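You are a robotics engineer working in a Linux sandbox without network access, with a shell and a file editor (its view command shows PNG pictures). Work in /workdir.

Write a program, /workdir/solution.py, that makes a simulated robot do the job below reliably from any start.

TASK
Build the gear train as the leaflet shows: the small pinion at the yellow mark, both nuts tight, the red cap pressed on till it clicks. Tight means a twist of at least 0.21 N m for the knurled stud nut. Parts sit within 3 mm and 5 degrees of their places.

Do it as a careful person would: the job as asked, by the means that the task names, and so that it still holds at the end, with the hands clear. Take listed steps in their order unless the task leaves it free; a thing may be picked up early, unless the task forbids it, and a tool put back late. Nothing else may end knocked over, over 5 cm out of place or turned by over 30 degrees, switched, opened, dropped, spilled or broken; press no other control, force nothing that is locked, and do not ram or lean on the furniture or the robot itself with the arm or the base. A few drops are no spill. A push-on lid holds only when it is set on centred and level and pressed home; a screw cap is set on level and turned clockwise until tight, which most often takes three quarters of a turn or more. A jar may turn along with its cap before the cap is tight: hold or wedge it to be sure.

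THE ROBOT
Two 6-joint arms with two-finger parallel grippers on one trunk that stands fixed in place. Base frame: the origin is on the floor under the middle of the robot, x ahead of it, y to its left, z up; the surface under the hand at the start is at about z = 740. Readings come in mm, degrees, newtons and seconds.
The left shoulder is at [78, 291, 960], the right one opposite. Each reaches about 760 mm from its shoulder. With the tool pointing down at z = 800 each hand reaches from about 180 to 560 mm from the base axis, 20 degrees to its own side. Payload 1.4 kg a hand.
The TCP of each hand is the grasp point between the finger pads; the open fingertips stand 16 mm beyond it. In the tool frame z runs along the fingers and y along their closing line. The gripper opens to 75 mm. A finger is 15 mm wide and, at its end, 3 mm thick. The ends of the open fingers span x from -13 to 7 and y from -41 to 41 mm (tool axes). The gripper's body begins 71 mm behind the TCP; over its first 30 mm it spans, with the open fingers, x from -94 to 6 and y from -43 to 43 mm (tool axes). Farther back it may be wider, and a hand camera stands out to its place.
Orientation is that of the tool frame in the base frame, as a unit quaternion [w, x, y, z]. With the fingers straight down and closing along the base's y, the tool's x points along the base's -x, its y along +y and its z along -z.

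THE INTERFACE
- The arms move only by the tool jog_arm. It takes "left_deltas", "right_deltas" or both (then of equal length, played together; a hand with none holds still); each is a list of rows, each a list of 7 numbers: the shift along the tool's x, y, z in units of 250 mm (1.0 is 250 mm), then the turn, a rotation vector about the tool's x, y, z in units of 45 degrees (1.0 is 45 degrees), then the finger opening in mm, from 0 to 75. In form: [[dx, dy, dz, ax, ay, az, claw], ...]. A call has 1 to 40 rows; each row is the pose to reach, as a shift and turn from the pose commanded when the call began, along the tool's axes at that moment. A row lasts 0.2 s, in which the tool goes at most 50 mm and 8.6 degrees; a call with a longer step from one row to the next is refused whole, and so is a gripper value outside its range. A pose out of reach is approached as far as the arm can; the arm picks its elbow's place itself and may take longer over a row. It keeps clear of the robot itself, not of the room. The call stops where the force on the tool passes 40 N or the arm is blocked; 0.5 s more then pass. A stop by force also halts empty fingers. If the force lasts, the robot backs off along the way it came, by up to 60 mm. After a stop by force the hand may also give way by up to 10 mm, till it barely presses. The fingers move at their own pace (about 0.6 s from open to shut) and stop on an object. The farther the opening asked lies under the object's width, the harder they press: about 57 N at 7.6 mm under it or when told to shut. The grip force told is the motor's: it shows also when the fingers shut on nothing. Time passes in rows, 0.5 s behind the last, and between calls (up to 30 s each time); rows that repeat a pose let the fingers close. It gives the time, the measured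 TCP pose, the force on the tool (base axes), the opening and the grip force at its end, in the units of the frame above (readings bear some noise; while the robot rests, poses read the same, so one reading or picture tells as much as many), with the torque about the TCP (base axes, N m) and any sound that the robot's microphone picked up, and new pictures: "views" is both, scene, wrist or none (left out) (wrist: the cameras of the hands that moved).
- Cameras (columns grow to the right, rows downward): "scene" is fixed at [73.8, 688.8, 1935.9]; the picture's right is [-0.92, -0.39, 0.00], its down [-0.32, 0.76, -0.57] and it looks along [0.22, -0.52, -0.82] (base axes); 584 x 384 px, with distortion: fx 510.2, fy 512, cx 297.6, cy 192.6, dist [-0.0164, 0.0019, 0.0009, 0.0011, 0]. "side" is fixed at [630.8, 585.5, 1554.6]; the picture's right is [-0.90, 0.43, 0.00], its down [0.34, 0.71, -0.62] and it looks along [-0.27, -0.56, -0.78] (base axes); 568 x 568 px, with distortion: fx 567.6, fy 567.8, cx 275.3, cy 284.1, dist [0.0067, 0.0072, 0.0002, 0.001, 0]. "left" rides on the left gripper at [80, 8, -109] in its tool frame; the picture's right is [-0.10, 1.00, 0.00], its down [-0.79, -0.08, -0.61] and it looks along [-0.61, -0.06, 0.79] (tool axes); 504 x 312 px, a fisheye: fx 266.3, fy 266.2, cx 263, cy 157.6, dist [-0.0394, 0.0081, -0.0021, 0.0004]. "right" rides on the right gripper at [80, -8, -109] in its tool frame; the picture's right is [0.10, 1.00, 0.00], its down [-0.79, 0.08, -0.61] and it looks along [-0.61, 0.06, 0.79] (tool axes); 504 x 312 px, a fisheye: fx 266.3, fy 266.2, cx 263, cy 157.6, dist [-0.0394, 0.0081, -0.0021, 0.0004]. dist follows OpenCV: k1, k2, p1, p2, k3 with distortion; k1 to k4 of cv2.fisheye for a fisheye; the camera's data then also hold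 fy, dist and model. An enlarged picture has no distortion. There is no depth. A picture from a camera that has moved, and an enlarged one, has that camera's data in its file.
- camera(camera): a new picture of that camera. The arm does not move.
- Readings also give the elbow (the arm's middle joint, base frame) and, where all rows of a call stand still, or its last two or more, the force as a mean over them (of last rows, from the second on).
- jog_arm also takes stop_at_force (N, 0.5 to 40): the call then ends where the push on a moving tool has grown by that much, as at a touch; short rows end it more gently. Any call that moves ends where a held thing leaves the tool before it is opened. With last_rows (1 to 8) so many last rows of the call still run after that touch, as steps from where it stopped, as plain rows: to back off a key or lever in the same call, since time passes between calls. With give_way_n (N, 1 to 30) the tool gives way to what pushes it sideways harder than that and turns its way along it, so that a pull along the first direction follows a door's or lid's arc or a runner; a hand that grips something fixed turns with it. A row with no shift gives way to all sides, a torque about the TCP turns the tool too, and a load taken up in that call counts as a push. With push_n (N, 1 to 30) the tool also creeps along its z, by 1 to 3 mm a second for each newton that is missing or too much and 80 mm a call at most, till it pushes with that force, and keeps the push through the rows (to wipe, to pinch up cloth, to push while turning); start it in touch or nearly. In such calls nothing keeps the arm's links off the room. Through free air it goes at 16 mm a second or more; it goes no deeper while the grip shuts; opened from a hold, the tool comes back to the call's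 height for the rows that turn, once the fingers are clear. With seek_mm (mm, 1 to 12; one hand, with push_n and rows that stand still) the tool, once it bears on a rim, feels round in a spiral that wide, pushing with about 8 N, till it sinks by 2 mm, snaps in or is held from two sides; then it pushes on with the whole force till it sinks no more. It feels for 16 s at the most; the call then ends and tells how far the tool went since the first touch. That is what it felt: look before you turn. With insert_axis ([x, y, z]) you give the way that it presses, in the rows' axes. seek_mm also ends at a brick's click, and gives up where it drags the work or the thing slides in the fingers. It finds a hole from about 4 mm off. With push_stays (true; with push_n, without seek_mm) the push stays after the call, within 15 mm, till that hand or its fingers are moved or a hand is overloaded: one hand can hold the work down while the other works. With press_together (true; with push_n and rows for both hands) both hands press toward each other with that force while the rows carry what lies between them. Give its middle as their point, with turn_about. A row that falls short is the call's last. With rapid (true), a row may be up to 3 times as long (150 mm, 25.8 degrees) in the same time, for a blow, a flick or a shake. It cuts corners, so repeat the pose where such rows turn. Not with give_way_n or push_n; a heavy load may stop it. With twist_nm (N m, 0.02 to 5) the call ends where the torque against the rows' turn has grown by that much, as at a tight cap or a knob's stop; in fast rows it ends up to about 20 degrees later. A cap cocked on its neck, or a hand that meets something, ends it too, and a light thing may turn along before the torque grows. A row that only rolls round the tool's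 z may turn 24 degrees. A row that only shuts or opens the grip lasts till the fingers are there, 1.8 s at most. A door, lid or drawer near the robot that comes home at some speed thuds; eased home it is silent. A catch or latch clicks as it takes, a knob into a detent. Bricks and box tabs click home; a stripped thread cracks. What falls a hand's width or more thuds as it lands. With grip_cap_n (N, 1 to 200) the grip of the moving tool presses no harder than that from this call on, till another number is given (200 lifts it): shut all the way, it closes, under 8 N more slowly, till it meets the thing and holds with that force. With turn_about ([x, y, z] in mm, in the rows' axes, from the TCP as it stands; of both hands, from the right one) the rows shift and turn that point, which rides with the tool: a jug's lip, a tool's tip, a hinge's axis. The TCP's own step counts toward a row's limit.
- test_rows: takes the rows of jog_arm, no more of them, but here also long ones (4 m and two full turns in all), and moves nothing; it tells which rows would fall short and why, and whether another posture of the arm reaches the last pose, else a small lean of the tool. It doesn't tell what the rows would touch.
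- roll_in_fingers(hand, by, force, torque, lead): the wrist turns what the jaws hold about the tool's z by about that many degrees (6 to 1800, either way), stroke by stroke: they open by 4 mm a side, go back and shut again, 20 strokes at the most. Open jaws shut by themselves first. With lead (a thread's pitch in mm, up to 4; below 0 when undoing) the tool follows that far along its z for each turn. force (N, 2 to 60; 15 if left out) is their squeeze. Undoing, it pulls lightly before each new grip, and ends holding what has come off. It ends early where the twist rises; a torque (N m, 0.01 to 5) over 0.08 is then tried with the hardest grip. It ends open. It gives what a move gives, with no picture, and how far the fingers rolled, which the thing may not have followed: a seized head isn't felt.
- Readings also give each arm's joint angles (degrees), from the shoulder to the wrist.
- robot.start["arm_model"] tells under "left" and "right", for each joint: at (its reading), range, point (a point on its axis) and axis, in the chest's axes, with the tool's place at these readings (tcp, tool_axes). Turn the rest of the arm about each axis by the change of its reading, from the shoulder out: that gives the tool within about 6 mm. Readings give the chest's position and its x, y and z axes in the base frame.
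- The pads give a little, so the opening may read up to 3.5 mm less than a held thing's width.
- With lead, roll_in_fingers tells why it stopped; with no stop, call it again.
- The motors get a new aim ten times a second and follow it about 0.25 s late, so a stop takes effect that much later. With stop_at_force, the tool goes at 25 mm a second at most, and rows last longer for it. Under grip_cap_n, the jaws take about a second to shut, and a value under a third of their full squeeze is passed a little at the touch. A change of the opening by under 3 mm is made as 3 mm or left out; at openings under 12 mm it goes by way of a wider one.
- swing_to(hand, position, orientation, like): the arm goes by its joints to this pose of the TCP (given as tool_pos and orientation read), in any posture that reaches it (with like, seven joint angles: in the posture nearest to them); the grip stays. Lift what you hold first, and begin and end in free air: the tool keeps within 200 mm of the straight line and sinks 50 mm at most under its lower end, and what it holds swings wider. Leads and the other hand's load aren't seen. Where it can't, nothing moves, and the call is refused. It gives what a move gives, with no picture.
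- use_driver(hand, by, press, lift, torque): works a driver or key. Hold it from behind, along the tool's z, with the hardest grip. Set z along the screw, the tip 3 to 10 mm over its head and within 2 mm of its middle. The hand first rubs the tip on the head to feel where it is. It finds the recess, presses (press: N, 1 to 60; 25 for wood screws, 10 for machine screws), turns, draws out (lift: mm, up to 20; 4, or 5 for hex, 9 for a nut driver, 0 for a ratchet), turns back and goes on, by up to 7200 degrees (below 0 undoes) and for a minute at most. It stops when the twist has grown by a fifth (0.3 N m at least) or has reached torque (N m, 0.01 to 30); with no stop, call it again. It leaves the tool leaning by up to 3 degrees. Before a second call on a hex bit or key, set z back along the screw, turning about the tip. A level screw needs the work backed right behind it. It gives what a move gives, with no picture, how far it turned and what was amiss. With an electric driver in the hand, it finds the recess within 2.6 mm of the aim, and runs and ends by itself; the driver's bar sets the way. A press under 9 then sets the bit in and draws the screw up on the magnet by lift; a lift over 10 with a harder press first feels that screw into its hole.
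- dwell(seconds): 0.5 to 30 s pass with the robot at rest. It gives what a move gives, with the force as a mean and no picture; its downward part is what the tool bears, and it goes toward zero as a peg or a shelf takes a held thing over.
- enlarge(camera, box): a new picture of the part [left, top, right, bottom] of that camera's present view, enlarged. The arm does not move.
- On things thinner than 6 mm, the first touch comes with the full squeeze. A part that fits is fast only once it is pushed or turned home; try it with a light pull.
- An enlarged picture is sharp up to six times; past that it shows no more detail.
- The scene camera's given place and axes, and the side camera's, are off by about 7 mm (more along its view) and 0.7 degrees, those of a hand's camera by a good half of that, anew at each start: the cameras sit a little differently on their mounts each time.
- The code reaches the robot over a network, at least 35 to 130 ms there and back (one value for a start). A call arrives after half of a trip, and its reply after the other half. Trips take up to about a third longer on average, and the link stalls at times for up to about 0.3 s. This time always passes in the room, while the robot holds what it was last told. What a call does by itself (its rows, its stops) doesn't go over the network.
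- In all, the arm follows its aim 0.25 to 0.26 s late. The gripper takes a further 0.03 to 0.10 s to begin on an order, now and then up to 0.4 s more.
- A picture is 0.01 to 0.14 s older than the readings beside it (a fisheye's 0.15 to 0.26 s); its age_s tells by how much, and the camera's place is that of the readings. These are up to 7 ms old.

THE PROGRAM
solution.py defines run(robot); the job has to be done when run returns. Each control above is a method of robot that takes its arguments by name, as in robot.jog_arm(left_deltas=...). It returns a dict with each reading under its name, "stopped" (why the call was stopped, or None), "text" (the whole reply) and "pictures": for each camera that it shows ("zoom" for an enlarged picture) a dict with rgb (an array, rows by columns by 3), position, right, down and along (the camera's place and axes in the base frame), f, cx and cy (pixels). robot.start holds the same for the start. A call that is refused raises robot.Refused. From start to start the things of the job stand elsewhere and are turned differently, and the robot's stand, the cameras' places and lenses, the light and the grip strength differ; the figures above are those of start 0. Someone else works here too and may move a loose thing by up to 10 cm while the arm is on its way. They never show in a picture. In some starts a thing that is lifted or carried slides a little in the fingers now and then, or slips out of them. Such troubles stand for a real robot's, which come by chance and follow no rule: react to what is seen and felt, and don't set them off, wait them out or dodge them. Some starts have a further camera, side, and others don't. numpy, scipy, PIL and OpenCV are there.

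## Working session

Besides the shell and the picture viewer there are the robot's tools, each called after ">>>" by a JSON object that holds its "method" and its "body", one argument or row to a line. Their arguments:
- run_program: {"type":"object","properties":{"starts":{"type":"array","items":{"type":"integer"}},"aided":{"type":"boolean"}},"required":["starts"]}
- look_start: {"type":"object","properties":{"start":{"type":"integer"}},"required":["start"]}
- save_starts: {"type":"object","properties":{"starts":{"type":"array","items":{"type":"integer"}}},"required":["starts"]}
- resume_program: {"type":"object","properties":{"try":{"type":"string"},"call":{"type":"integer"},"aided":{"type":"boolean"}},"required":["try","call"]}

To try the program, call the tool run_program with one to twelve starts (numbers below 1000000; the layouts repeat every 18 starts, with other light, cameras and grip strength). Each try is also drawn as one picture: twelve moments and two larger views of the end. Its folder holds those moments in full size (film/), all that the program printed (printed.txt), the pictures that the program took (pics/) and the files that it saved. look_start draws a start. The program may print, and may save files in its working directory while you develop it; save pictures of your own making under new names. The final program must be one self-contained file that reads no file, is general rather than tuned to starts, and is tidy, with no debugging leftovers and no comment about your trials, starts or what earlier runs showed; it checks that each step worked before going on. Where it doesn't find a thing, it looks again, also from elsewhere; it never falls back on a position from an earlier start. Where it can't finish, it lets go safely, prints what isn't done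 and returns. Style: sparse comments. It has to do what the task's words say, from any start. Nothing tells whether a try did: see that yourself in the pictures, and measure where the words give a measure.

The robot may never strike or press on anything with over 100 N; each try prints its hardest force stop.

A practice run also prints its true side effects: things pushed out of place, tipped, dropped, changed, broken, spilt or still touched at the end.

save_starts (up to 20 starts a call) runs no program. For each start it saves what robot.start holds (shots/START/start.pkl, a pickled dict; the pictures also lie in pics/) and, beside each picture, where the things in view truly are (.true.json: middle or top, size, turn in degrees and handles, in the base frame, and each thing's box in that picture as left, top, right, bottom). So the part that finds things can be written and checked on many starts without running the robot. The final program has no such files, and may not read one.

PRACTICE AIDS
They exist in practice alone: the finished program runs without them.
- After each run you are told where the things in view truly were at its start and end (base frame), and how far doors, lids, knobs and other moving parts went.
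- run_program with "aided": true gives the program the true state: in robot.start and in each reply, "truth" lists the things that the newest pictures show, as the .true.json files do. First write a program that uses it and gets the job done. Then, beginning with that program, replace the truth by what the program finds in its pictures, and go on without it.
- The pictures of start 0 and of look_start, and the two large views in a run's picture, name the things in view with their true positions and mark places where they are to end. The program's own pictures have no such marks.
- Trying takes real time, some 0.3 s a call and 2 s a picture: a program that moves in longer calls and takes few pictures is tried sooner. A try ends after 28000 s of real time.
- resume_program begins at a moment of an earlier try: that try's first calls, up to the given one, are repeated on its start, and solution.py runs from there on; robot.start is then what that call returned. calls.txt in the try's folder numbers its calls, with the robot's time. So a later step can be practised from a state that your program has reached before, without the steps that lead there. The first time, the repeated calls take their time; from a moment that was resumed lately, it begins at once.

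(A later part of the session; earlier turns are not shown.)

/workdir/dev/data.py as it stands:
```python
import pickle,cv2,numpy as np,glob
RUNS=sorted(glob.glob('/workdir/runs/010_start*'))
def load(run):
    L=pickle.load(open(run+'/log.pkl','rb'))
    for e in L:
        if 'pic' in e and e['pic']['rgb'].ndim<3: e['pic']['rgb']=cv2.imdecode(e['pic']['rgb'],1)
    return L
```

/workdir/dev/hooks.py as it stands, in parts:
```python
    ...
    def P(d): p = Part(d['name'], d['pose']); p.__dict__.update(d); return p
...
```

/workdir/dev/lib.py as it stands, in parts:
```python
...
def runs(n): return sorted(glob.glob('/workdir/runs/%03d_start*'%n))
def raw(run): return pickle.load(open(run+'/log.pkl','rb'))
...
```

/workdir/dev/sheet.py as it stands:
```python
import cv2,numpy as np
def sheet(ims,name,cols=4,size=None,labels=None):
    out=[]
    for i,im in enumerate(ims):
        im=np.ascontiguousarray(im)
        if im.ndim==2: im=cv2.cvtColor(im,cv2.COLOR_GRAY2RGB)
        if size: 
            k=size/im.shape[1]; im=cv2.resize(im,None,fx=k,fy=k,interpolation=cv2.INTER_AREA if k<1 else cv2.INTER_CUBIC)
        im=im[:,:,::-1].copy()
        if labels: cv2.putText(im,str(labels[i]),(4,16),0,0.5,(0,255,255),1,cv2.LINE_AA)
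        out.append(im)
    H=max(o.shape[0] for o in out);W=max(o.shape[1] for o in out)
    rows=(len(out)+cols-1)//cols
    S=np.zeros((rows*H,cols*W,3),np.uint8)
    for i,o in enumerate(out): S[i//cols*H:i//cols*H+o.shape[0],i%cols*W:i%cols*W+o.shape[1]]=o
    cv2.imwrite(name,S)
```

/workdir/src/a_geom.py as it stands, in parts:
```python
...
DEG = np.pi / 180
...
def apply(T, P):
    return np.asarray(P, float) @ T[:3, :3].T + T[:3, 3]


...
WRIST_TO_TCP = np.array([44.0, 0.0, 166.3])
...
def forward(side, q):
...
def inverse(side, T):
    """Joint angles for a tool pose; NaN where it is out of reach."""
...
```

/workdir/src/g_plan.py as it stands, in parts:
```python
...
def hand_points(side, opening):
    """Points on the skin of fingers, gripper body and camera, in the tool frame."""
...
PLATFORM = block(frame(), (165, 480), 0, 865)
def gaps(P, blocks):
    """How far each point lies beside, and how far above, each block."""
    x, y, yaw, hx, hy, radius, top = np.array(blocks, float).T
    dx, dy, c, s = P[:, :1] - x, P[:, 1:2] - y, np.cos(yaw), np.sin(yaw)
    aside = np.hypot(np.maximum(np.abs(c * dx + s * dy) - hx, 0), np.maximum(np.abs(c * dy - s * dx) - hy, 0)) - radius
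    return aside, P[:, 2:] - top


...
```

```bash
cd /workdir; for s in 129; do grep -v "^ *[0-9]* c[0-9]* p[0-9]*    " runs/022_start$s/trace.txt | sed -n '36,75p' | cut -c1-230; done; echo; grep -n -B6 -A3 "SETBACK" runs/022_start137/trace.txt | cut -c1-250 | head -70
```

```text
  213 c83 p34 checkpoint 83
  217 c88 p36 plate 0.83 566 [-0.29 -0.38  0.68] [-0.13  0.2  -0.17]
  217 c88 p36 SEATED bush 0.28 0.86 [0.06 0.18 0.14] [-0.23 -0.04] -0.00 [-0.59  0.51 -0.44]
  217 c88 p36 PLAN bush 10.96 right [  34.63   19.56  138.76   33.63  -40.44 -104.31] [ 24.39   3.22 158.28 -17.32 -14.17 -16.13]
  234 c92 p37 loose bush 0.22 0.78 [-3.87  3.09 -1.66] -1.66 [-0.56  0.08  0.26]
  234 c92 p37 SETBACK the bush is not where it was seen
  243 c95 p38 found again bush 0.22 [-0.92 -0.23  0.  ]
  243 c95 p38 PLAN bush 11.29 right [  34.71   19.41  139.     33.48  -40.45 -104.21] [ 24.39   3.22 158.28 -17.32 -14.17 -16.13]
  251 c96 p38   reply right None ["right hand out of reach, approached as far as the arm can: row 33 (row 33: the arm would meet the robot's body; short by 3.0 mm and 1.0 degrees)"]
  251 c97 p39 loose bush 0.20 0.70 [-2.93  3.78 -1.92] -1.92 [-0.51  0.05  0.28]
  251 c97 p39 SETBACK the bush is not where it was seen
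  262 c101 p40 found again bush 0.21 [0.38 0.14 0.  ]
  262 c101 p40 PLAN bush 11.15 right [  34.69   19.48  138.89   33.53  -40.45 -104.24] [ 24.39   3.22 158.28 -17.32 -14.17 -16.13]
  270 c102 p40   reply right None ["right hand out of reach, approached as far as the arm can: row 33 (row 33: the arm would meet the robot's body; short by 4.0 mm and 1.0 degrees)"]
  270 c103 p41 loose bush 0.21 0.88 [-0.2   0.79  0.56] 0.56 [-0.65  0.08  0.33]
  270 c103 p41 SETBACK the bush is not where it was seen
  280 c107 p42 found again bush 0.21 [ 0.14 -0.05  0.  ]
  280 c107 p42 PLAN bush 11.10 right [  34.66   19.5   138.87   33.56  -40.44 -104.27] [ 24.39   3.22 158.28 -17.32 -14.17 -16.13]
  288 c108 p42   reply right None ["right hand out of reach, approached as far as the arm can: row 34 (row 34: the arm would meet the robot's body; short by 4.0 mm and 1.0 degrees)"]
  288 c109 p43 loose bush 0.21 0.92 [-0.39  0.91  0.6 ] 0.60 [-0.58  0.02  0.33]
  288 c109 p43 SETBACK the bush is not where it was seen
  298 c113 p44 found again bush 0.22 [-0.07 -0.18  0.  ]
  298 c113 p44 PLAN bush 11.13 right [  34.64   19.48  138.9    33.57  -40.44 -104.31] [ 24.39   3.22 158.28 -17.32 -14.17 -16.13]
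  307 c114 p44   reply right None ["right hand out of reach, approached as far as the arm can: row 34 (row 34: the arm would meet the robot's body; short by 4.0 mm and 1.0 degrees)"]
  307 c115 p45 loose bush 0.21 0.72 [-3.1   3.71 -1.76] -1.76 [-0.61  0.08  0.28]
  307 c115 p45 SETBACK the bush is not where it was seen
  317 c119 p46 found again bush 0.21 [-0.47  0.6   0.  ]
  317 c119 p46 PLAN bush 11.29 right [  34.81   19.43  138.95   33.41  -40.47 -104.08] [ 24.39   3.22 158.28 -17.32 -14.17 -16.13]
  325 c120 p46   reply right None ["right hand out of reach, approached as far as the arm can: row 32 (row 32: the arm would meet the robot's body; short by 5.0 mm and 1.0 degrees)"]
  325 c120 p46 SETBACK a pose was out of reach
  326 c121 p46 PLAN bush 11.29 right [  34.81   19.43  138.95   33.41  -40.47 -104.08] [ 24.39   3.22 158.28 -17.32 -14.17 -16.13]
  331 c123 p46   reply right None ["right hand out of reach, approached as far as the arm can: row 11 (row 11: the arm would meet the robot's body; short by 5.0 mm and 1.0 degrees)"]
  331 c123 p46 SETBACK a pose was out of reach
  332 c124 p46 PLAN bush 11.29 right [  34.81   19.43  138.95   33.41  -40.47 -104.08] [ 24.39   3.22 158.28 -17.32 -14.17 -16.13]
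  336 c126 p46   reply right None ["right hand out of reach, approached as far as the arm can: row 10 (row 10: the arm would meet the robot's body; short by 3.0 mm and 0.0 degrees)"]
  336 c127 p47 loose bush 0.22 0.93 [0.09 0.45 0.64] 0.64 [-0.63  0.05  0.33]
  336 c127 p47 SETBACK the bush is not where it was seen
  346 c131 p48 found again bush 0.20 [-0.07 -0.28  0.  ]
  346 c131 p48 PLAN bush 11.32 right [  34.77   19.41  138.99   33.43  -40.46 -104.14] [ 24.39   3.22 158.28 -17.32 -14.17 -16.13]
  354 c132 p48   reply right None ["right hand out of reach, approached as far as the arm can: row 33 (row 33: the arm would meet the robot's body; short by 4.0 mm and 1.0 degrees)"]

180-  555 c245 p96    at [-2.11  0.48  1.8 ] [0.86 0.14] [-1.7 -0.6  1.1]
181-  555 c245 p96 checkpoint 245
182-  560 c250 p98 plate 0.72 477 [-0.51 -2.67  2.49] [-0.36 -0.02 -0.38]
183-  560 c250 p98 SEATED brass gear 0.25 0.89 [0.42 0.44 0.23] [0.03 0.08] 5.33 [ 0.01  0.14 -0.54]
184-  560 c250 p98 STAGE tie bar right [ 370.22 -237.2   759.44]
185-  571 c252 p99 loose tie bar 0.28 0.91 [ 2.5  -1.08  1.75] 1.75 [-0.53  0.26 -0.44]
186:  571 c252 p99 SETBACK the tie bar is not where it was seen
187-  582 c255 p100 found again tie bar 0.29 [-0.2  -0.21  0.  ]
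188-  582 c255 p100 STAGE tie bar right [ 380.9  -239.25  759.82]
189-  592 c257 p101 loose tie bar 0.24 0.96 [ 0.66  2.27 -0.1 ] -0.10 [-0.1   0.2  -0.31]
190-  598 c259 p101 at grasp [-0.23  1.02 -0.09] [ 0.2 -0.7  0.8]
191-  600 c260 p101 gripped 27.80 46.10 [ 1.   -0.87  1.45]
192-  615 c266 p101 PLAN tie bar 4.63 right [  9.76  29.09 122.91  13.77  -5.6  -15.66] [ 28.83  59.67  49.52  63.65 -13.52 -56.51]
193-  620 c268 p102 loose tie bar 0.05 0.26 [11.33 -0.65 -0.1 ] -0.19 [-0.23  0.03 -0.08]
194:  620 c268 p102 SETBACK the tie bar is not where it was seen
195-  626 c271 p103 found again tie bar 0.30 [11.54 -0.75  0.09]
196-  626 c271 p103 PLAN tie bar 4.62 right [  9.62  31.09 119.31  15.45   3.01  16.81] [ 28.83  59.67  49.52  63.65 -13.52 -56.51]
197-  632 c273 p104 loose tie bar 0.30 0.93 [-0.26  0.33  0.1 ] 0.10 [ 0.24  0.17 -0.29]
--
246-  737 c328 p123    stroke 1 8.67 [-3.53  0.65 -3.84] -38.70 0.03 [-1.5  1.   2.5] 26.50
247-  742 c330 p123    return [27.8   8.39 11.66] 32.75
248-  744 c331 p123    return [28.55  8.01 13.92] 34.38
249-  746 c332 p123    return [28.31  8.74 14.04] 34.58
250-  748 c333 p123    return [28.31  9.34 13.98] 34.90
251-  754 c335 p123    stroke 2 8.34 [-17.66  19.31 -15.25] -37.23 0.00 [-4.1  2.8  3.9] 23.40
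252:  756 c336 p123 SETBACK row 1 steps farther than a row can; nothing moved
253-  764 c341 p125 plate 0.79 356 [-0.52  0.11 -1.05] [-0.06  0.15 -0.05]
254-  764 c341 p125 SEATED nut 0.23 0.83 [-0.05 -0.12  8.04] [-0.32 -0.52] -0.00 [ 0.29 -0.14  0.22]
255-  764 c341 p125 PLAN nut 4.02 right [33.96 56.97 50.76 52.42 -0.5   4.06] [33.96 57.22 52.13 50.8  -0.5   4.07]
```

```bash
cd /workdir && sed -n '225,275p' runs/022_start137/trace.txt | cut -c1-330; echo; grep -n -B14 -A4 "SETBACK row" runs/022_start135/trace.txt | cut -c1-330
```

```text
  687 c304 p119 loose nut 0.25 0.81 [-0.42  0.78 -1.69] -1.69 [-0.03 -0.11  0.19]
  693 c306 p119 at grasp [ 0.83  1.02 -0.24] [ 1.  -1.2  1.1]
  695 c307 p119 gripped 26.50 41.30 [-0.18  0.43 -0.01]
  700 c310 p120 held nut 0.22 0.94 [0.83 0.08 0.21] [-0.06 -0.16  0.02] 26.50
  700 c311 p121 plate 0.78 294 [-0.84 -0.12 -0.92] [-0.09  0.07 -0.15]
  700 c311 p121 off [-0.69  0.25  0.1 ] [-0.23 -0.31] 0.21 miss [ 0.64 -0.39  0.22] [ 0.22  1.11 -0.55  0.48  0.25  0.3 ]
  704 c313 p122 held nut 0.21 0.93 [-0.08 -0.04  0.2 ] [-0.   -0.01  0.  ] 26.50
  704 c314 p123 plate 0.78 293 [-0.03  0.   -0.16] [ 0.05 -0.14 -0.04]
  704 c314 p123 off [-0.21  0.69 -0.93] [0.29 0.16] 0.08 miss [0.78 0.58 0.65] [ 0.17  1.08 -0.57  0.45  0.19  0.28]
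  704 c314 p123    at [-0.21  0.69 18.17] [0.29 0.16] [-0.5 -0.4 -1.1]
  706 c315 p123    at [-0.7  -0.01  9.16] [0.16 0.26] [ 1.6 -1.5  4.6]
  706 c315 p123 checkpoint 315
  710 c317 p123    return [-4.73 -1.28 -5.6 ] 7.81
  712 c318 p123    return [-2.47 -1.19 -4.32] 5.46
  714 c319 p123    return [-0.13 -0.03 -0.7 ] 0.81
  720 c321 p123    stroke 0 9.00 [ 1.   -2.2   9.02] -39.25 0.05 [-4.3  1.7  0.5] 26.80
  721 c322 p123   reply left None ["left hand out of reach, approached as far as the arm can: row 1 (row 1: the arm can't take that pose from this posture; short by 0.0 mm and 4.0 degrees)"]
  725 c323 p123    return [2.76 2.24 1.14] 5.18
  727 c324 p123    return [4.25 1.72 3.93] 7.16
  729 c325 p123    return [5.63 3.43 5.35] 9.40
  731 c326 p123    return [8.47 4.12 9.33] 13.85
  737 c328 p123    stroke 1 8.67 [-3.53  0.65 -3.84] -38.70 0.03 [-1.5  1.   2.5] 26.50
  742 c330 p123    return [27.8   8.39 11.66] 32.75
  744 c331 p123    return [28.55  8.01 13.92] 34.38
  746 c332 p123    return [28.31  8.74 14.04] 34.58
  748 c333 p123    return [28.31  9.34 13.98] 34.90
  754 c335 p123    stroke 2 8.34 [-17.66  19.31 -15.25] -37.23 0.00 [-4.1  2.8  3.9] 23.40
  756 c336 p123 SETBACK row 1 steps farther than a row can; nothing moved
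  764 c341 p125 plate 0.79 356 [-0.52  0.11 -1.05] [-0.06  0.15 -0.05]
  764 c341 p125 SEATED nut 0.23 0.83 [-0.05 -0.12  8.04] [-0.32 -0.52] -0.00 [ 0.29 -0.14  0.22]
  764 c341 p125 PLAN nut 4.02 right [33.96 56.97 50.76 52.42 -0.5   4.06] [33.96 57.22 52.13 50.8  -0.5   4.07]
  776 c344 p126 loose nut 0.22 0.90 [-0.68 -0.13  1.03] 83.07 [ 0.05 -0.18  0.31]
  779 c345 p126 at grasp [0.47 0.94 0.67] [ 1.7  0.2 -0.3]
  781 c346 p126 gripped 26.50 43.20 [0.56 0.3  1.05]
  781 c346 p126 checkpoint 346
  785 c348 p126    return [-4.25 -0.17 -3.8 ] 6.07
  787 c349 p126    return [-0.32  0.76  0.55] 1.13
  792 c351 p126    stroke 0 8.04 [-0.06  2.07  8.54] -39.35 0.02 [-3.3 -1.9  1.7] 26.80
  797 c353 p126    return [-0.53  0.75 -0.87] 1.36
  802 c355 p126    stroke 1 7.71 [-0.29  0.79  8.63] -39.38 0.07 [-5.4 -4.3  2.3] 26.50
  807 c357 p126    return [-2.84 -1.02 -2.11] 3.93
  810 c358 p126    return [ 0.87 -0.16  0.06] 0.98
  815 c360 p126    stroke 2 7.38 [0.02 0.73 6.31] -39.45 0.08 [-3.1 -2.8  0.5] 26.80
  820 c362 p126    return [0.98 0.07 0.86] 1.44
  825 c364 p126    stroke 3 7.05 [-0.22  0.95  6.33] -39.31 0.02 [-3.  -1.5 -0.6] 26.50
  830 c366 p126    return [-1.08 -0.04 -0.76] 1.41
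  835 c368 p126    stroke 4 6.72 [0.48 2.73 7.99] -39.39 0.02 [-1.1 -0.7  1.2] 26.50
  840 c370 p126    return [0.93 0.74 0.04] 1.38
  845 c372 p126    stroke 5 6.39 [0.32 1.07 6.94] -38.99 0.07 [-3.  -2.1  0.1] 26.80
  850 c374 p126    return [-0.73 -1.06  0.09] 1.43
  855 c376 p126    stroke 6 6.06 [0.06 2.98 7.15] -39.07 0.00 [0.7 1.5 0.4] 26.50

277-  952 c413 p108    return [1.4  0.73 0.59] 1.82
278-  957 c415 p108    stroke 1 8.67 [ 0.87 -1.18  7.49] -39.51 0.01 [-2.4  3.   1.8] 26.60
279-  959 c416 p108   reply left None ["left hand out of reach, approached as far as the arm can: row 1 (row 1: the arm can't take that pose from this posture; short by 0.0 mm and 3.0 degrees)"]
280-  962 c417 p108    return [-0.77 -0.56 -0.8 ] 2.59
281-  965 c418 p108    return [ 2.49 -0.1   1.08] 3.67
282-  967 c419 p108    return [3.17 0.87 3.11] 5.29
283-  969 c420 p108    return [6.55 2.02 6.65] 9.96
284-  974 c422 p108    stroke 2 8.34 [-1.72  0.52 -0.85] -38.93 0.03 [-1.5  2.5  3.6] 26.60
285-  976 c423 p108   reply left None ["left hand out of reach, approached as far as the arm can: row 1 (row 1: the arm can't take that pose from this posture; short by 0.0 mm and 4.0 degrees)"]
286-  979 c424 p108    return [5.63 4.8  9.94] 14.29
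287-  982 c425 p108    return [ 5.49  4.52 10.63] 14.61
288-  984 c426 p108    return [ 5.6   3.47 10.89] 14.42
289-  986 c427 p108    return [ 5.88  3.19 10.99] 14.45
290-  991 c429 p108    stroke 3 8.01 [-0.18 -4.05 -4.92] -37.29 0.24 [-0.9  0.7  4.6] 27.40
291:  993 c430 p108 SETBACK row 1 steps farther than a row can; nothing moved
292- 1006 c436 p110 plate 0.75 302 [-0.06  0.18 -0.84] [ 0.13 -0.16  0.04]
293- 1006 c436 p110 SEATED nut 0.22 0.84 [-0.05 -0.05  8.39] [ 0.51 -0.71] 0.00 [ 0.3  -0.16  0.32]
294- 1006 c436 p110 PLAN nut 2.92 right [ 27.75  13.69 119.97  29.07  -0.86  -5.39] [ 27.75  14.68 120.92  27.13  -0.86  -5.39]
295- 1011 c439 p111 loose nut 0.24 0.90 [-1.14 -0.03 -0.63] 81.76 [ 0.32 -0.2   0.39]
```

```bash
cd /workdir && grep -n -B8 -A3 "SETBACK" runs/022_start128/trace.txt runs/022_start132/trace.txt runs/022_start133/trace.txt runs/022_start134/trace.txt -h | cut -c1-250; grep -n -B5 -A3 "SETBACK [at]" runs/022_start135/trace.txt | cut -c1-300
```

```text
269-  881 c399 p116 plate 0.87 398 [-0.26  0.46 -0.71] [ 0.   -0.09  0.05]
270-  881 c399 p116 SEATED nut 0.23 0.86 [-0.03 -0.06  0.28] [-0.31 -0.34] -0.00 [0.23 0.01 0.18]
271-  881 c399 p116 PLAN nut 9.97 left [ 3.79 71.94 47.69 19.18 23.78 24.75] [-39.54  34.01 102.95  -3.48  10.22   7.98]
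272-  889 c401 p117 loose nut 0.23 0.92 [ 3.02 -1.84 -1.79] -1.79 [-0.14 -0.18  0.39]
273-  900 c405 p117 at grasp [1.77 0.25 0.1 ] [-2.3 -0.4  0.6]
274-  902 c406 p117 gripped 26.90 40.80 [2.61 0.3  1.57]
275-  911 c409 p118 held nut 0.13 0.98 [ 0.91  0.23 -0.54] [ 0.05  0.01 -0.05] 26.90
276-  911 c409 p118 held nut 0.14 0.44 [15.25  1.23 13.91] [ 0.02 14.03 -0.03] 26.90
277:  911 c409 p118 SETBACK the nut does not lie in the hand as it should
278-  927 c416 p118 PLAN nut 3.72 right [53.89 46.47 88.11 27.48  0.51 -7.7 ] [33.62 41.93 78.23 42.2   0.94 -2.01]
279-  939 c419 p119 loose nut 0.23 0.77 [2.83 0.48 1.  ] 2.35 [ 0.03 -0.18  0.31]
280-  945 c421 p119 at grasp [-0.7   1.52 -0.55] [-0.6 -0.2  0.5]
--
83-  289 c129 p56    at [ 0.36 -0.57 68.95] [ 0.04 -0.2 ] [-0.7  0.2  0.3]
84-  293 c130 p56    at [-0.2  -0.24 30.41] [-0.01  0.15] [ 0.4  0.3 -0.1]
85-  296 c131 p56    at [ 0.45 -0.33 -0.29] [-0.    0.15] [-1.3  0.4  3.8]
86-  296 c131 p56 checkpoint 131
87-  300 c136 p58 plate 0.80 606 [ 0.05 -0.33  0.39] [ 0.2   0.11 -0.03]
88-  300 c136 p58 SEATED pinion 0.22 0.89 [ 0.17  0.18 -0.01] [0.39 0.37] -0.19 [-0.33  0.29  0.09]
89-  300 c136 p58 PLAN short spacer 2.73 left [-18.08  30.59 120.51  16.32  -0.38   0.35] [-45.05  55.14  67.39  44.51  -1.29  -3.73]
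90-  307 c138 p59 loose short spacer 0.04 0.12 [-3.92 -4.36  0.11] 0.11 [ 0.18 -0.03  0.04]
91:  307 c138 p59 SETBACK the short spacer is not where it was seen
92-  312 c141 p60 found again short spacer 0.27 [ 39.62 -38.1    0.  ]
93-  312 c141 p60 PLAN short spacer 3.01 left [-21.2   39.02 104.79  26.08   7.06  30.19] [-45.05  55.14  67.39  44.51  -1.29  -3.73]
94-  319 c143 p61 loose short spacer 0.29 0.92 [ 1.12 -1.36 -0.65] -0.65 [-1.12 -0.15  0.28]
--
144-  453 c206 p83    at [ 0.61 -0.26 55.41] [0.02 0.13] [-0.5 -0.5  0. ]
145-  456 c207 p83    at [ 0.44  0.11 17.73] [0.1  0.05] [ 0.6  0.2 -0.1]
146-  458 c208 p83    at [ 0.18  0.46 -0.95] [0.02 0.13] [-0.9  0.5  4.2]
147-  458 c208 p83 checkpoint 208
148-  462 c213 p85 plate 0.77 444 [0.28 0.3  0.6 ] [0.22 0.02 0.08]
149-  462 c213 p85 SEATED long spacer 0.29 0.88 [ 0.37  0.03 -0.19] [0.13 0.24] -0.00 [-0.87  0.07  0.13]
150-  462 c213 p85 PLAN brass gear 0.53 right [-19.39  16.16 140.31   7.88   1.17  10.46] [ 29.3   31.02 104.27  29.91  -8.66 -24.66]
151-  472 c216 p86 loose brass gear 0.04 0.15 [ 18.18 -12.14   1.26] 1.26 [-0.55 -0.01  0.06]
152:  472 c216 p86 SETBACK the brass gear is not where it was seen
153-  478 c219 p87 found again brass gear 0.28 [11.57 95.68  0.  ]
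154-  478 c219 p87 PLAN brass gear 0.52 right [  1.46  15.74 140.92   7.74   1.14  11.35] [ 29.3   31.02 104.27  29.91  -8.66 -24.66]
155-  483 c221 p88 loose brass gear 0.26 0.90 [-1.23  0.1   0.81] 0.81 [ 0.09  0.01 -0.44]
--
49-  214 c87 p40    at [-0.17  0.21 66.17] [ 0.29 -0.12] [ 0.8 -0.3  0. ]
50-  217 c88 p40    at [ 0.16 -0.44 53.75] [ 0.32 -0.28] [ 0.5 -0.1  0. ]
51-  221 c89 p40    at [-0.22 -0.03 -0.17] [0.32 0.13] [ 1.3 -2.1  3.9]
52-  221 c89 p40 checkpoint 89
53-  225 c94 p42 plate 0.81 752 [-0.23  0.76  0.25] [ 0.17  0.35 -0.07]
54-  225 c94 p42 SEATED bush 0.28 0.91 [-0.13 -0.15  0.46] [-0.26  0.18] 0.00 [-0.45  0.51 -0.49]
55-  225 c94 p42 PLAN bush 9.73 left [-8.78 74.23 39.57 31.8  31.86 37.35] [-45.63  38.55 104.2    0.87  29.88  33.48]
56-  234 c96 p43 loose bush 0.17 0.49 [-0.86  2.87  2.03] 2.03 [-0.52 -0.11  0.17]
57:  234 c96 p43 SETBACK the bush is not where it was seen
58-  242 c99 p44 found again bush 0.21 [ 0.53 -3.1   0.  ]
59-  242 c99 p44 PLAN bush 10.13 left [-9.08 74.65 38.75 32.04 31.69 37.05] [-45.63  38.55 104.2    0.87  29.88  33.48]
60-  248 c101 p45 loose bush 0.21 0.89 [ 3.07 -3.16 -2.65] -2.65 [-0.29  0.12 -0.1 ]
43-  219 c86 p36 plate 0.78 551 [0.4  0.17 0.8 ] [ 0.05  0.14 -0.11]
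44-  219 c86 p36 SEATED bush 0.28 0.80 [0.29 0.04 0.04] [-0.22  0.12] -0.00 [-0.89  0.52 -0.41]
45-  219 c86 p36 PLAN bush 9.62 right [ 48.48  25.54 127.25  22.66 -38.89 -85.7 ] [ 25.62   7.68 152.28 -22.14  -4.65  -5.66]
46-  236 c90 p37 loose bush 0.22 0.66 [-4.56  4.61 -0.29] -0.29 [ 1.84  0.09 -0.26]
47-  240 c92 p37   reply right None ["right hand out of reach, approached as far as the arm can: row 4 (row 4: the arm would meet the robot's body; short by 5.0 mm and 0.0 degrees)"]
48:  240 c92 p37 SETBACK a pose was out of reach
49-  243 c93 p37 PLAN bush 10.75 right [ 46.98  27.14 127.25  22.18 -43.88 -87.55] [ 25.08   7.84 157.33 -32.32  -5.57  -5.53]
50-  247 c96 p38 loose bush 0.20 0.66 [ 0.22 -0.01  0.75] 0.46 [ 1.73  0.07 -0.16]
51-  250 c97 p38 at grasp [-1.27  0.47  0.37] [ 0.1 -0.6  1.8]
--
62-  271 c107 p42 checkpoint 107
63-  277 c112 p44 plate 0.76 834 [-0.24 -0.08 -0.09] [0.06 0.03 0.09]
64-  277 c112 p44 SEATED bush 0.24 0.86 [-0.28 -0.04  0.16] [ 0.23 -0.23] 0.00 [ 0.12  0.09 -0.14]
65-  277 c112 p44 PLAN pinion 3.18 left [-44.18  28.52 123.4   11.77  -1.59  -6.53] [-50.32  45.1   85.87  32.59   1.29   4.15]
66-  288 c115 p45 loose pinion 0.05 0.10 [-17.79   5.87  -0.04] -0.04 [ 0.    0.   -0.01]
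67:  288 c115 p45 SETBACK the pinion is not where it was seen
68-  294 c118 p46 found again pinion 0.26 [-72.33  49.86   0.  ]
69-  294 c118 p46 PLAN pinion 5.83 left [-47.24  15.62 144.39   5.76   7.44  28.74] [-50.32  45.1   85.87  32.59   1.29   4.15]
70-  300 c120 p47 loose pinion 0.22 0.91 [-0.71 -0.31 -0.39] -0.39 [ 0.22 -0.17  0.26]
```

```bash
cd /workdir && cat > dev/t46.py <<'E'
from lib import *
L=raw('/workdir/runs/'+sys.argv[1]);t0,t1=float(sys.argv[2]),float(sys.argv[3])
for e in L:
    if e['kind']=='move' and t0<=e['time']<=t1:
        s=1 if e['arm']=='left' else -1;qc=inverse(s,e['command'])
        print('%.0f'%e['time'],e['arm'],'cmd',qc/DEG,'q-cmd',(e['q']-qc)/DEG,e['claw'],e['opening'],e['force'],[x[60:200] for x in e['extra']],e['stopped'])
E
python dev/t46.py 022_start137 704 757; python dev/t46.py 022_start135 940 965;python dev/t46.py 022_start129 225 275;python dev/t46.py 022_start135 225 250
```

```text
706 left cmd [-34.32  56.31  52.94  49.25  -0.44  -1.46] q-cmd [-0.08 -1.12 -0.23  1.02  0.09 -0.35] 0 26.5 [ 1.6 -1.5  4.6] [] None
708 left cmd [-34.32  56.31  52.94  49.25  -0.44  -1.46] q-cmd [-0.15 -1.22 -0.16  1.03  0.09 -0.28] 41 40.6 [ 0.  -0.4 -0.8] [] None
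710 left cmd [-35.75  59.38  43.61  59.67 -13.47 -41.29] q-cmd [ 0.14 -0.46 -0.03 -0.16  0.3   0.53] 41 40.6 [ 1.   0.3 -0.5] [] None
712 left cmd [-35.81  59.56  44.29  59.42 -13.54 -41.65] q-cmd [ 0.15 -1.18  0.75 -0.74  0.45  0.34] 41 40.6 [-4.3  2.3 -0.3] [] None
714 left cmd [-35.83  60.12  43.95  59.75 -13.67 -41.63] q-cmd [ 0.13 -1.07  0.69 -0.64  0.46  0.58] 41 40.6 [ 0.   1.  -0.4] [] None
716 left cmd [-35.83  60.12  43.95  59.75 -13.67 -41.63] q-cmd [ 0.   -0.5  -0.36 -0.    0.45  0.2 ] 0 26.8 [-2.2  2.   0.9] [] None
720 left cmd [-33.38  60.87  45.42  59.69  11.62  37.28] q-cmd [-0.13 -2.31  0.63 -2.25  0.18 -0.47] 0 26.8 [-4.3  1.7  0.5] [] None
721 left cmd [-33.38  60.87  45.42  59.69  11.62  37.28] q-cmd [-0.18 -2.53  0.81 -2.59  0.04 -0.63] 41 40.8 [ 2.2 -0.8  0.6] ["w 1 (row 1: the arm can't take that pose from this posture; short by 0.0 mm and 4.0 degrees)"] None
725 left cmd [-35.83  60.21  43.96  59.71 -13.71 -41.78] q-cmd [  0.13  -7.05  12.95 -10.16   0.3    0.18] 41 40.8 [-2.8  2.5 -1.1] [] None
727 left cmd [-35.83  60.91  43.26  60.41 -13.62 -41.55] q-cmd [ 0.14 -6.71 12.31 -9.88  0.54  0.29] 41 40.8 [-2.   2.2 -0.5] [] None
729 left cmd [-35.83  61.61  42.56  61.11 -13.76 -41.56] q-cmd [  0.12  -7.2   12.95 -10.17   0.33   0.05] 41 40.8 [-2.8  3.2 -0.3] [] None
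731 left cmd [-35.82  62.31  41.86  61.81 -13.66 -41.39] q-cmd [  0.1   -7.29  13.48 -10.68   0.38   0.23] 41 40.8 [-1.4  1.8  0.8] [] None
733 left cmd [-35.82  62.31  41.86  61.81 -13.66 -41.39] q-cmd [ -0.07  -7.01  12.99 -10.74   0.9   -0.22] 0 26.5 [-0.4  0.4  0.2] [] None
737 left cmd [-33.35  63.67  42.69  62.42  11.68  37.59] q-cmd [  0.12  -7.72  11.35 -11.05   0.25  -1.11] 0 26.5 [-1.5  1.   2.5] [] None
738 left cmd [-33.35  63.67  42.69  62.42  11.68  37.59] q-cmd [  0.19  -7.19  11.17 -10.19   0.42  -0.57] 41 41.6 [-1.   0.7  0.7] [] None
742 left cmd [-35.8   63.01  41.23  62.43 -13.66 -41.47] q-cmd [-0.31 -7.3  14.41 -8.24  2.13  0.55] 41 41.6 [-5.6  2.3  0.2] [] None
744 left cmd [-35.51  63.71  40.53  63.13 -14.36 -41.72] q-cmd [-0.62 -7.23 14.18 -8.36  2.87  0.85] 41 41.6 [-4.2  1.2 -0.1] [] None
746 left cmd [-35.2   64.41  39.83  63.83 -15.06 -42.  ] q-cmd [-0.73 -7.33 13.7  -7.92  3.81  0.56] 41 41.6 [-1.8 -1.6  2.4] [] None
748 left cmd [-35.04  65.11  39.13  64.53 -15.76 -41.88] q-cmd [-0.9  -7.38 13.12 -7.44  4.37  0.52] 41 41.6 [-2.5 -1.8  1.9] [] None
750 left cmd [-35.04  65.11  39.13  64.53 -15.76 -41.88] q-cmd [-1.37 -7.35 13.22 -8.68  4.63  0.11] 0 23.9 [-2.7 -3.1  2.8] [] None
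754 left cmd [-32.42  66.47  39.96  65.15   8.88  37.25] q-cmd [-0.3  -8.06 11.44 -8.51 -0.24 -0.88] 0 23.4 [-4.1  2.8  3.9] [] None
756 left cmd [-32.42  66.47  39.96  65.15   8.88  37.25] q-cmd [-0.37 -8.23 11.46 -8.49 -0.24 -0.9 ] 41 41.3 [-0.8 -0.4  0.2] [] None
942 left cmd [-56.21  62.68  42.17  61.36  12.41  36.14] q-cmd [-0.2  -1.88  0.78 -2.31 -0.73 -0.71] 0 27.0 [ 0.1 -0.8  3.6] [] None
944 left cmd [-56.21  62.68  42.17  61.36  12.41  36.14] q-cmd [-0.2  -0.45  0.04 -0.28 -0.72 -0.52] 41 41.0 [-2.5  1.8 -0.5] [] None
947 left cmd [-59.01  61.43  41.81  60.84 -13.57 -43.1 ] q-cmd [ 0.22 -0.85  1.29 -0.86  0.27  0.25] 41 41.0 [-2.6  2.7 -0.1] [] None
950 left cmd [-59.04  61.57  41.19  61.04 -13.61 -42.96] q-cmd [ 0.2  -0.39 -0.26 -0.15  0.25  0.28] 41 41.0 [-1.1  2.9 -0.8] [] None
952 left cmd [-59.03  61.28  41.89  60.6  -13.61 -42.94] q-cmd [ 0.18 -0.48  0.48 -0.17  0.23  0.16] 41 41.0 [-1.2  3.1 -0.7] [] None
954 left cmd [-59.03  61.28  41.89  60.6  -13.61 -42.94] q-cmd [ 0.06 -0.14 -0.15 -0.18 -0.02  0.02] 0 26.6 [-2.3  3.7  0.7] [] None
957 left cmd [-56.22  62.51  42.22  60.93  12.38  36.39] q-cmd [-0.24 -1.14 -0.65 -0.93 -0.62 -0.5 ] 0 26.6 [-2.4  3.   1.8] [] None
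959 left cmd [-56.22  62.51  42.22  60.93  12.38  36.39] q-cmd [-0.29 -1.23 -0.7  -0.92 -0.53 -0.41] 41 41.4 [-0.2  0.1 -0.7] ["w 1 (row 1: the arm can't take that pose from this posture; short by 0.0 mm and 3.0 degrees)"] None
962 left cmd [-59.01  61.27  41.86  60.41 -13.59 -42.86] q-cmd [-0.05 -5.17  9.55 -7.65 -0.49  0.  ] 41 41.4 [-0.5  0.7  0.3] [] None
965 left cmd [-58.85  61.97  41.16  61.11 -13.08 -42.72] q-cmd [-0.13 -5.3   9.66 -7.47 -0.31 -0.19] 41 41.4 [-1.5  3.2 -0.6] [] None
232 right cmd [  34.37   13.42  136.08   42.35  -40.65 -104.8 ] q-cmd [-0.27 -0.51 -0.34  0.38  0.05 -0.37] 38 37.9 [ 0.7 -1.2  0.2] [] None
234 right cmd [  34.87   14.35  136.84   41.59  -40.15 -104.05] q-cmd [-0.35 -0.52 -0.71  0.77 -0.3  -0.61] 38 37.9 [ 0.2 -0.3  0.9] [] None
236 right cmd [  34.72    3.    127.15   62.91  -40.14 -104.33] q-cmd [-0.38  0.63  0.16  0.16 -0.26 -0.4 ] 38 37.9 [ 0.  -0.1 -0.5] [] None
243 right cmd [ 55.6   10.63 112.67  56.93  -1.43   0.92] q-cmd [-0.37 -0.91 -0.37  0.44 -0.45 -0.61] 38 37.9 [ 0.3 -1.2  0.7] [] None
251 right cmd [  35.02   14.19  137.47   41.01  -40.07 -103.73] q-cmd [-0.51 -0.84 -0.9   0.92 -0.51 -0.94] 38 37.9 [ 0.7 -0.2  0. ] ["ow 33 (row 33: the arm would meet the robot's body; short by 3.0 mm and 1.0 degrees)"] None
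254 right cmd [  34.83    2.73  127.89   62.12  -40.12 -104.07] q-cmd [-0.59 -0.03 -0.04  0.34 -0.48 -0.6 ] 38 37.9 [ 1.5  1.  -0.3] [] None
255 right cmd [  34.83    2.73  127.89   62.12  -40.12 -104.07] q-cmd [-0.36 -0.1  -0.03  0.23 -0.38 -0.3 ] 38 37.9 [ 0.4 -0.8  0.5] [] None
262 right cmd [ 55.86  10.65 113.14  56.59  -1.28   1.2 ] q-cmd [-0.21 -0.62 -0.19  0.38 -0.26 -0.22] 38 37.9 [0.8 0.  0.2] [] None
270 right cmd [  34.97   14.2   137.43   40.92  -40.09 -103.81] q-cmd [-0.54 -0.9  -0.79  1.06 -0.47 -0.96] 38 37.9 [-0.5 -0.2  0.8] ["ow 33 (row 33: the arm would meet the robot's body; short by 4.0 mm and 1.0 degrees)"] None
272 right cmd [  34.75    2.67  127.93   62.06  -40.14 -104.2 ] q-cmd [-0.39  0.39  0.17 -0.08 -0.39 -0.66] 38 37.9 [ 0.   0.1 -0.1] [] None
273 right cmd [  34.75    2.67  127.93   62.06  -40.14 -104.2 ] q-cmd [-0.26  0.29  0.1  -0.04 -0.27 -0.35] 38 37.9 [-0.1 -0.7 -0.4] [] None
226 left cmd [ 22.14  -0.86 112.21  59.08   3.48  20.07] q-cmd [-0.55 -0.5   0.71 -0.61 -0.31 -0.25] 27.8 28.1 [-0.5 -0.4 -1.1] [] None
234 right cmd [ 48.19  19.99 124.93  30.16 -39.06 -86.15] q-cmd [-0.17 -0.59  0.05 -0.21 -0.24 -0.12] 38 38.0 [0.2 0.2 1.5] [] None
236 right cmd [ 48.69  20.92 125.69  29.4  -38.56 -85.39] q-cmd [-0.44 -0.53 -0.3   0.27 -0.41 -0.88] 38 38.0 [-0.2 -0.4  1.3] [] None
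239 right cmd [ 50.03  20.82 126.02  28.13 -38.47 -83.5 ] q-cmd [-0.15 -0.69 -0.18  0.04 -0.18 -0.14] 38 38.0 [-0.3 -0.9  0.6] [] None
240 right cmd [ 49.97  26.05 127.72  21.31 -38.56 -83.7 ] q-cmd [-0.09 -3.28 -0.79  3.13 -0.17  0.17] 38 38.0 [ 0.1 -0.2  0.5] ["ow 4 (row 4: the arm would meet the robot's body; short by 5.0 mm and 0.0 degrees)"] None
243 right cmd [ 50.02  10.32 117.2   47.42 -38.46 -83.29] q-cmd [-0.25  1.19  0.67 -0.04 -0.01 -0.56] 38 38.0 [-0.4 -0.6 -0.9] [] None
244 right cmd [ 50.02  10.32 117.2   47.42 -38.46 -83.29] q-cmd [-0.19  0.75  0.29  0.1   0.04 -0.54] 38 38.0 [ 1.   0.6 -0.1] [] None
247 right cmd [ 47.19  22.48 125.94  28.87 -43.6  -87.22] q-cmd [-0.32 -0.69 -0.16  0.29 -0.17 -0.54] 38 38.0 [ 0.  -1.   0.6] [] None
250 right cmd [ 47.23  27.67 127.35  22.19 -43.66 -87.14] q-cmd [-0.12 -0.75 -0.16  0.27 -0.35 -0.26] 38 38.0 [ 0.1 -0.6  1.8] [] None
```

```bash
cd /workdir && cat > dev/t47.py <<'E'
from lib import *
for r in runs(22)+runs(20)+runs(21):
    for e in raw(r):
        if e['kind']=='move':
            s=1 if e['arm']=='left' else -1;S=hand_points(s,e['opening']);body=any('body' in x for x in e['extra'])
            T=forward(s,e['q']);P=apply(T,S);g=np.maximum(*gaps(P,[PLATFORM]))[:,0]
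            if body or g.min()<30: print(r[-8:],'%.0f'%e['time'],e['arm'],'BODY' if body else '','%.1f'%g.min(),S[g.argmin()],P[g.argmin()],'wrist',apply(T,-WRIST_TO_TCP),e['q']/DEG)
            elif e['extra'] and any('short' in x for x in e['extra']): print(r[-8:],'%.0f'%e['time'],[x[60:220] for x in e['extra']],e['q']/DEG)
E
python dev/t47.py | cut -c1-260 | awk 'NR<=45'
```

```text
start129 192 left  13.8 [ 98.   8. -95.] [178.47 297.68 878.8 ] wrist [296.36 251.31 975.04] [-11.64   5.77 141.84  22.36   4.14   7.66]
start129 195 left  16.3 [ 98.   8. -95.] [179.31 293.73 881.26] wrist [296.54 248.14 978.68] [-12.37   5.12 141.49  22.73   3.84   6.6 ]
start129 197 left  8.5 [ 98.  -7. -95.] [173.54 279.4  849.95] wrist [295.97 247.88 946.45] [-12.45  11.7  144.27  13.49   3.83   6.51]
start129 199 left  8.7 [ 98.  -7. -95.] [173.7  279.96 849.81] wrist [296.02 248.1  946.35] [-12.4   11.72 144.27  13.47   3.97   6.78]
start129 232 right  9.5 [-35.    31.95 -25.  ] [ 174.54 -127.05  856.32] wrist [ 261.3  -163.73  966.75] [  34.1    12.91  135.74   42.73  -40.6  -105.18]
start129 234 right  5.7 [-35.    31.95 -25.  ] [ 170.75 -128.09  852.41] wrist [ 259.33 -162.92  961.99] [  34.52   13.83  136.13   42.36  -40.45 -104.66]
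start129 236 right  11.2 [ 7.   21.95 16.  ] [ 176.24 -128.11  869.22] wrist [ 260.78 -162.79 1036.45] [  34.35    3.63  127.31   63.07  -40.4  -104.74]
start129 243 right  20.2 [ 7.   21.95 16.  ] [182.78 -73.69 885.16] wrist [ 233.88  -49.55 1067.16] [ 55.23   9.72 112.3   57.37  -1.88   0.31]
start129 251 right BODY 5.2 [-35.    31.95 -25.  ] [ 170.2  -128.16  852.66] wrist [ 258.16 -163.77  962.5 ] [  34.51   13.35  136.57   41.93  -40.58 -104.67]
start129 254 right  11.8 [ 7.   21.95 16.  ] [ 176.78 -127.45  870.13] wrist [ 259.19 -164.46 1037.92] [  34.23    2.7   127.85   62.46  -40.6  -104.67]
start129 255 right  11.4 [ 7.   21.95 16.  ] [ 176.4  -127.1   870.14] wrist [ 258.66 -163.66 1038.1 ] [  34.46    2.63  127.86   62.35  -40.5  -104.37]
start129 262 right  16.3 [ 7.   21.95 16.  ] [180.3  -74.87 881.29] wrist [ 231.65  -48.83 1062.96] [ 55.65  10.03 112.95  56.98  -1.54   0.98]
start129 270 right BODY 5.1 [-35.    31.95 -25.  ] [ 170.1  -128.66  852.66] wrist [ 258.06 -164.27  962.5 ] [  34.42   13.31  136.64   41.98  -40.57 -104.78]
start129 272 right  10.5 [-5.   18.95 16.  ] [ 172.7  -118.67  875.49] wrist [ 259.17 -163.87 1035.47] [  34.35    3.07  128.1    61.97  -40.53 -104.86]
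start129 273 right  11.0 [-5.   18.95 16.  ] [ 172.6  -118.56  875.99] wrist [ 258.89 -163.37 1036.18] [  34.49    2.96  128.02   62.02  -40.4  -104.54]
start129 280 right  16.8 [ 7.   21.95 16.  ] [181.8  -72.98 881.59] wrist [ 232.72  -47.71 1063.49] [ 55.6   10.22 112.58  56.84  -1.63   0.69]
start129 288 right BODY 5.2 [-35.    31.95 -25.  ] [ 170.23 -128.31  851.7 ] wrist [ 257.75 -163.87  961.89] [  34.54   13.33  136.78   41.49  -40.42 -104.41]
start129 290 right  9.7 [-5.   18.95 16.  ] [ 172.39 -119.07  874.68] wrist [ 258.38 -163.96 1035.  ] [  34.44    2.88  128.39   61.57  -40.35 -104.25]
start129 291 right  9.9 [-5.   18.95 16.  ] [ 172.07 -119.22  874.92] wrist [ 258.13 -163.86 1035.28] [  34.49    2.81  128.4    61.6   -40.29 -103.95]
start129 298 right  15.6 [ 7.   21.95 16.  ] [180.62 -74.31 880.29] wrist [ 232.73  -48.17 1061.72] [ 55.55  10.4  112.8   56.91  -1.75   0.78]
start129 307 right BODY 5.4 [-35.    31.95 -25.  ] [ 170.39 -128.97  852.65] wrist [ 257.81 -164.78  962.85] [  34.36   13.08  136.81   41.76  -40.44 -104.61]
start129 309 right  10.3 [ 7.   21.95 16.  ] [ 175.27 -129.36  868.52] wrist [ 257.8  -165.25 1036.5 ] [  34.26    2.56  128.37   62.25  -40.33 -104.55]
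start129 310 right  9.8 [ 7.   21.95 16.  ] [ 174.8  -128.63  868.4 ] wrist [ 257.51 -164.33 1036.32] [  34.48    2.59  128.37   62.04  -40.35 -103.99]
start129 317 right  18.2 [ 7.   21.95 16.  ] [181.7  -73.9  883.23] wrist [ 232.86  -49.08 1065.11] [ 55.44   9.88 112.61  57.11  -1.73   0.67]
start129 325 right BODY 5.2 [-35.    31.95 -25.  ] [ 170.18 -128.1   853.77] wrist [ 257.31 -164.41  964.02] [  34.5    12.73  136.87   41.71  -40.63 -104.64]
start129 326 right  6.9 [-5.   18.95 16.  ] [ 170.64 -118.58  871.92] wrist [ 258.17 -162.13 1031.78] [  34.83    3.56  128.53   61.19  -40.36 -103.92]
start129 328 right  9.0 [-5.   18.95 16.  ] [ 171.35 -118.85  873.96] wrist [ 258.46 -162.64 1033.98] [  34.69    3.27  128.26   61.66  -40.31 -104.02]
start129 331 right BODY 4.8 [-35.    31.95 -25.  ] [ 169.8  -126.79  852.48] wrist [ 257.25 -163.08  962.5 ] [  34.77   13.11  136.84   41.26  -40.74 -104.19]
start129 332 right  6.4 [-5.   18.95 16.  ] [ 169.33 -117.53  871.41] wrist [ 256.8  -161.51 1031.19] [  35.13    3.35  128.88   60.68  -40.54 -103.45]
start129 334 right  9.0 [ 7.   21.95 16.  ] [ 173.96 -126.85  866.21] wrist [ 257.11 -162.14 1034.01] [  34.97    3.03  128.5    61.43  -40.44 -103.89]
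start129 336 right BODY 4.0 [-35.    31.95 -25.  ] [ 169.   -127.06  852.66] wrist [ 256.96 -162.67  962.5 ] [  34.89   13.2   136.75   41.59  -40.66 -104.18]
start129 338 right  9.3 [-5.   18.95 16.  ] [ 171.01 -116.67  874.25] wrist [ 257.19 -161.78 1034.42] [  35.03    2.9   128.5    61.09  -40.59 -103.95]
start129 339 right  9.3 [-5.   18.95 16.  ] [ 170.49 -117.43  874.33] wrist [ 256.95 -162.05 1034.48] [  35.01    2.85  128.54   61.23  -40.49 -103.73]
start129 346 right  17.1 [ 7.   21.95 16.  ] [180.89 -74.   882.06] wrist [ 231.94  -47.42 1063.73] [ 55.76  10.26 112.48  57.26  -1.44   0.83]
start129 354 right BODY 4.9 [-35.    31.95 -25.  ] [ 169.94 -128.34  853.73] wrist [ 257.49 -164.38  963.75] [  34.48   12.88  136.77   41.92  -40.62 -104.6 ]
start129 357 right  10.0 [-5.   18.95 16.  ] [ 173.29 -117.97  874.99] wrist [ 259.46 -163.26 1035.1 ] [  34.43    3.15  128.08   61.64  -40.5  -104.4 ]
start129 358 right  10.9 [-5.   18.95 16.  ] [ 173.03 -117.43  875.89] wrist [ 258.59 -162.38 1036.42] [  34.72    2.86  128.03   61.63  -40.35 -104.13]
start129 365 right  16.3 [ 7.   21.95 16.  ] [181.33 -74.54 879.63] wrist [ 231.91  -48.62 1061.52] [ 55.63  10.15 113.15  56.46  -1.43   0.71]
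start129 373 right BODY 5.3 [-35.    31.95 -25.  ] [ 170.27 -129.59  850.9 ] wrist [ 258.41 -164.94  960.67] [  34.24   13.71  136.72   41.76  -40.43 -104.76]
start129 375 right  10.2 [-5.   18.95 16.  ] [ 172.16 -119.66  875.23] wrist [ 259.34 -164.14 1035.03] [  34.28    3.22  128.07   62.21  -40.43 -104.79]
start129 376 right  10.9 [ 7.   21.95 16.  ] [ 175.91 -128.8   868.33] wrist [ 259.01 -164.14 1036.15] [  34.32    3.01  128.     62.38  -40.29 -104.46]
start129 383 right  17.9 [ 7.   21.95 16.  ] [182.9  -73.23 882.16] wrist [ 234.28  -48.83 1064.04] [ 55.25  10.15 112.54  56.86  -1.84   0.58]
start129 391 right BODY 4.6 [-35.    31.95 -25.  ] [ 169.56 -128.44  853.34] wrist [ 257.15 -164.55  963.3 ] [  34.49   12.88  136.92   41.71  -40.59 -104.17]
start129 394 right  10.7 [ 7.   21.95 16.  ] [ 175.7  -127.79  868.75] wrist [ 258.77 -164.33 1036.32] [  34.32    2.87  128.09   62.23  -40.61 -104.5 ]
start129 394 right  10.7 [ 7.   21.95 16.  ] [ 175.7  -127.07  869.64] wrist [ 258.45 -163.54 1037.38] [  34.51    2.7   127.98   62.21  -40.57 -104.06]
```

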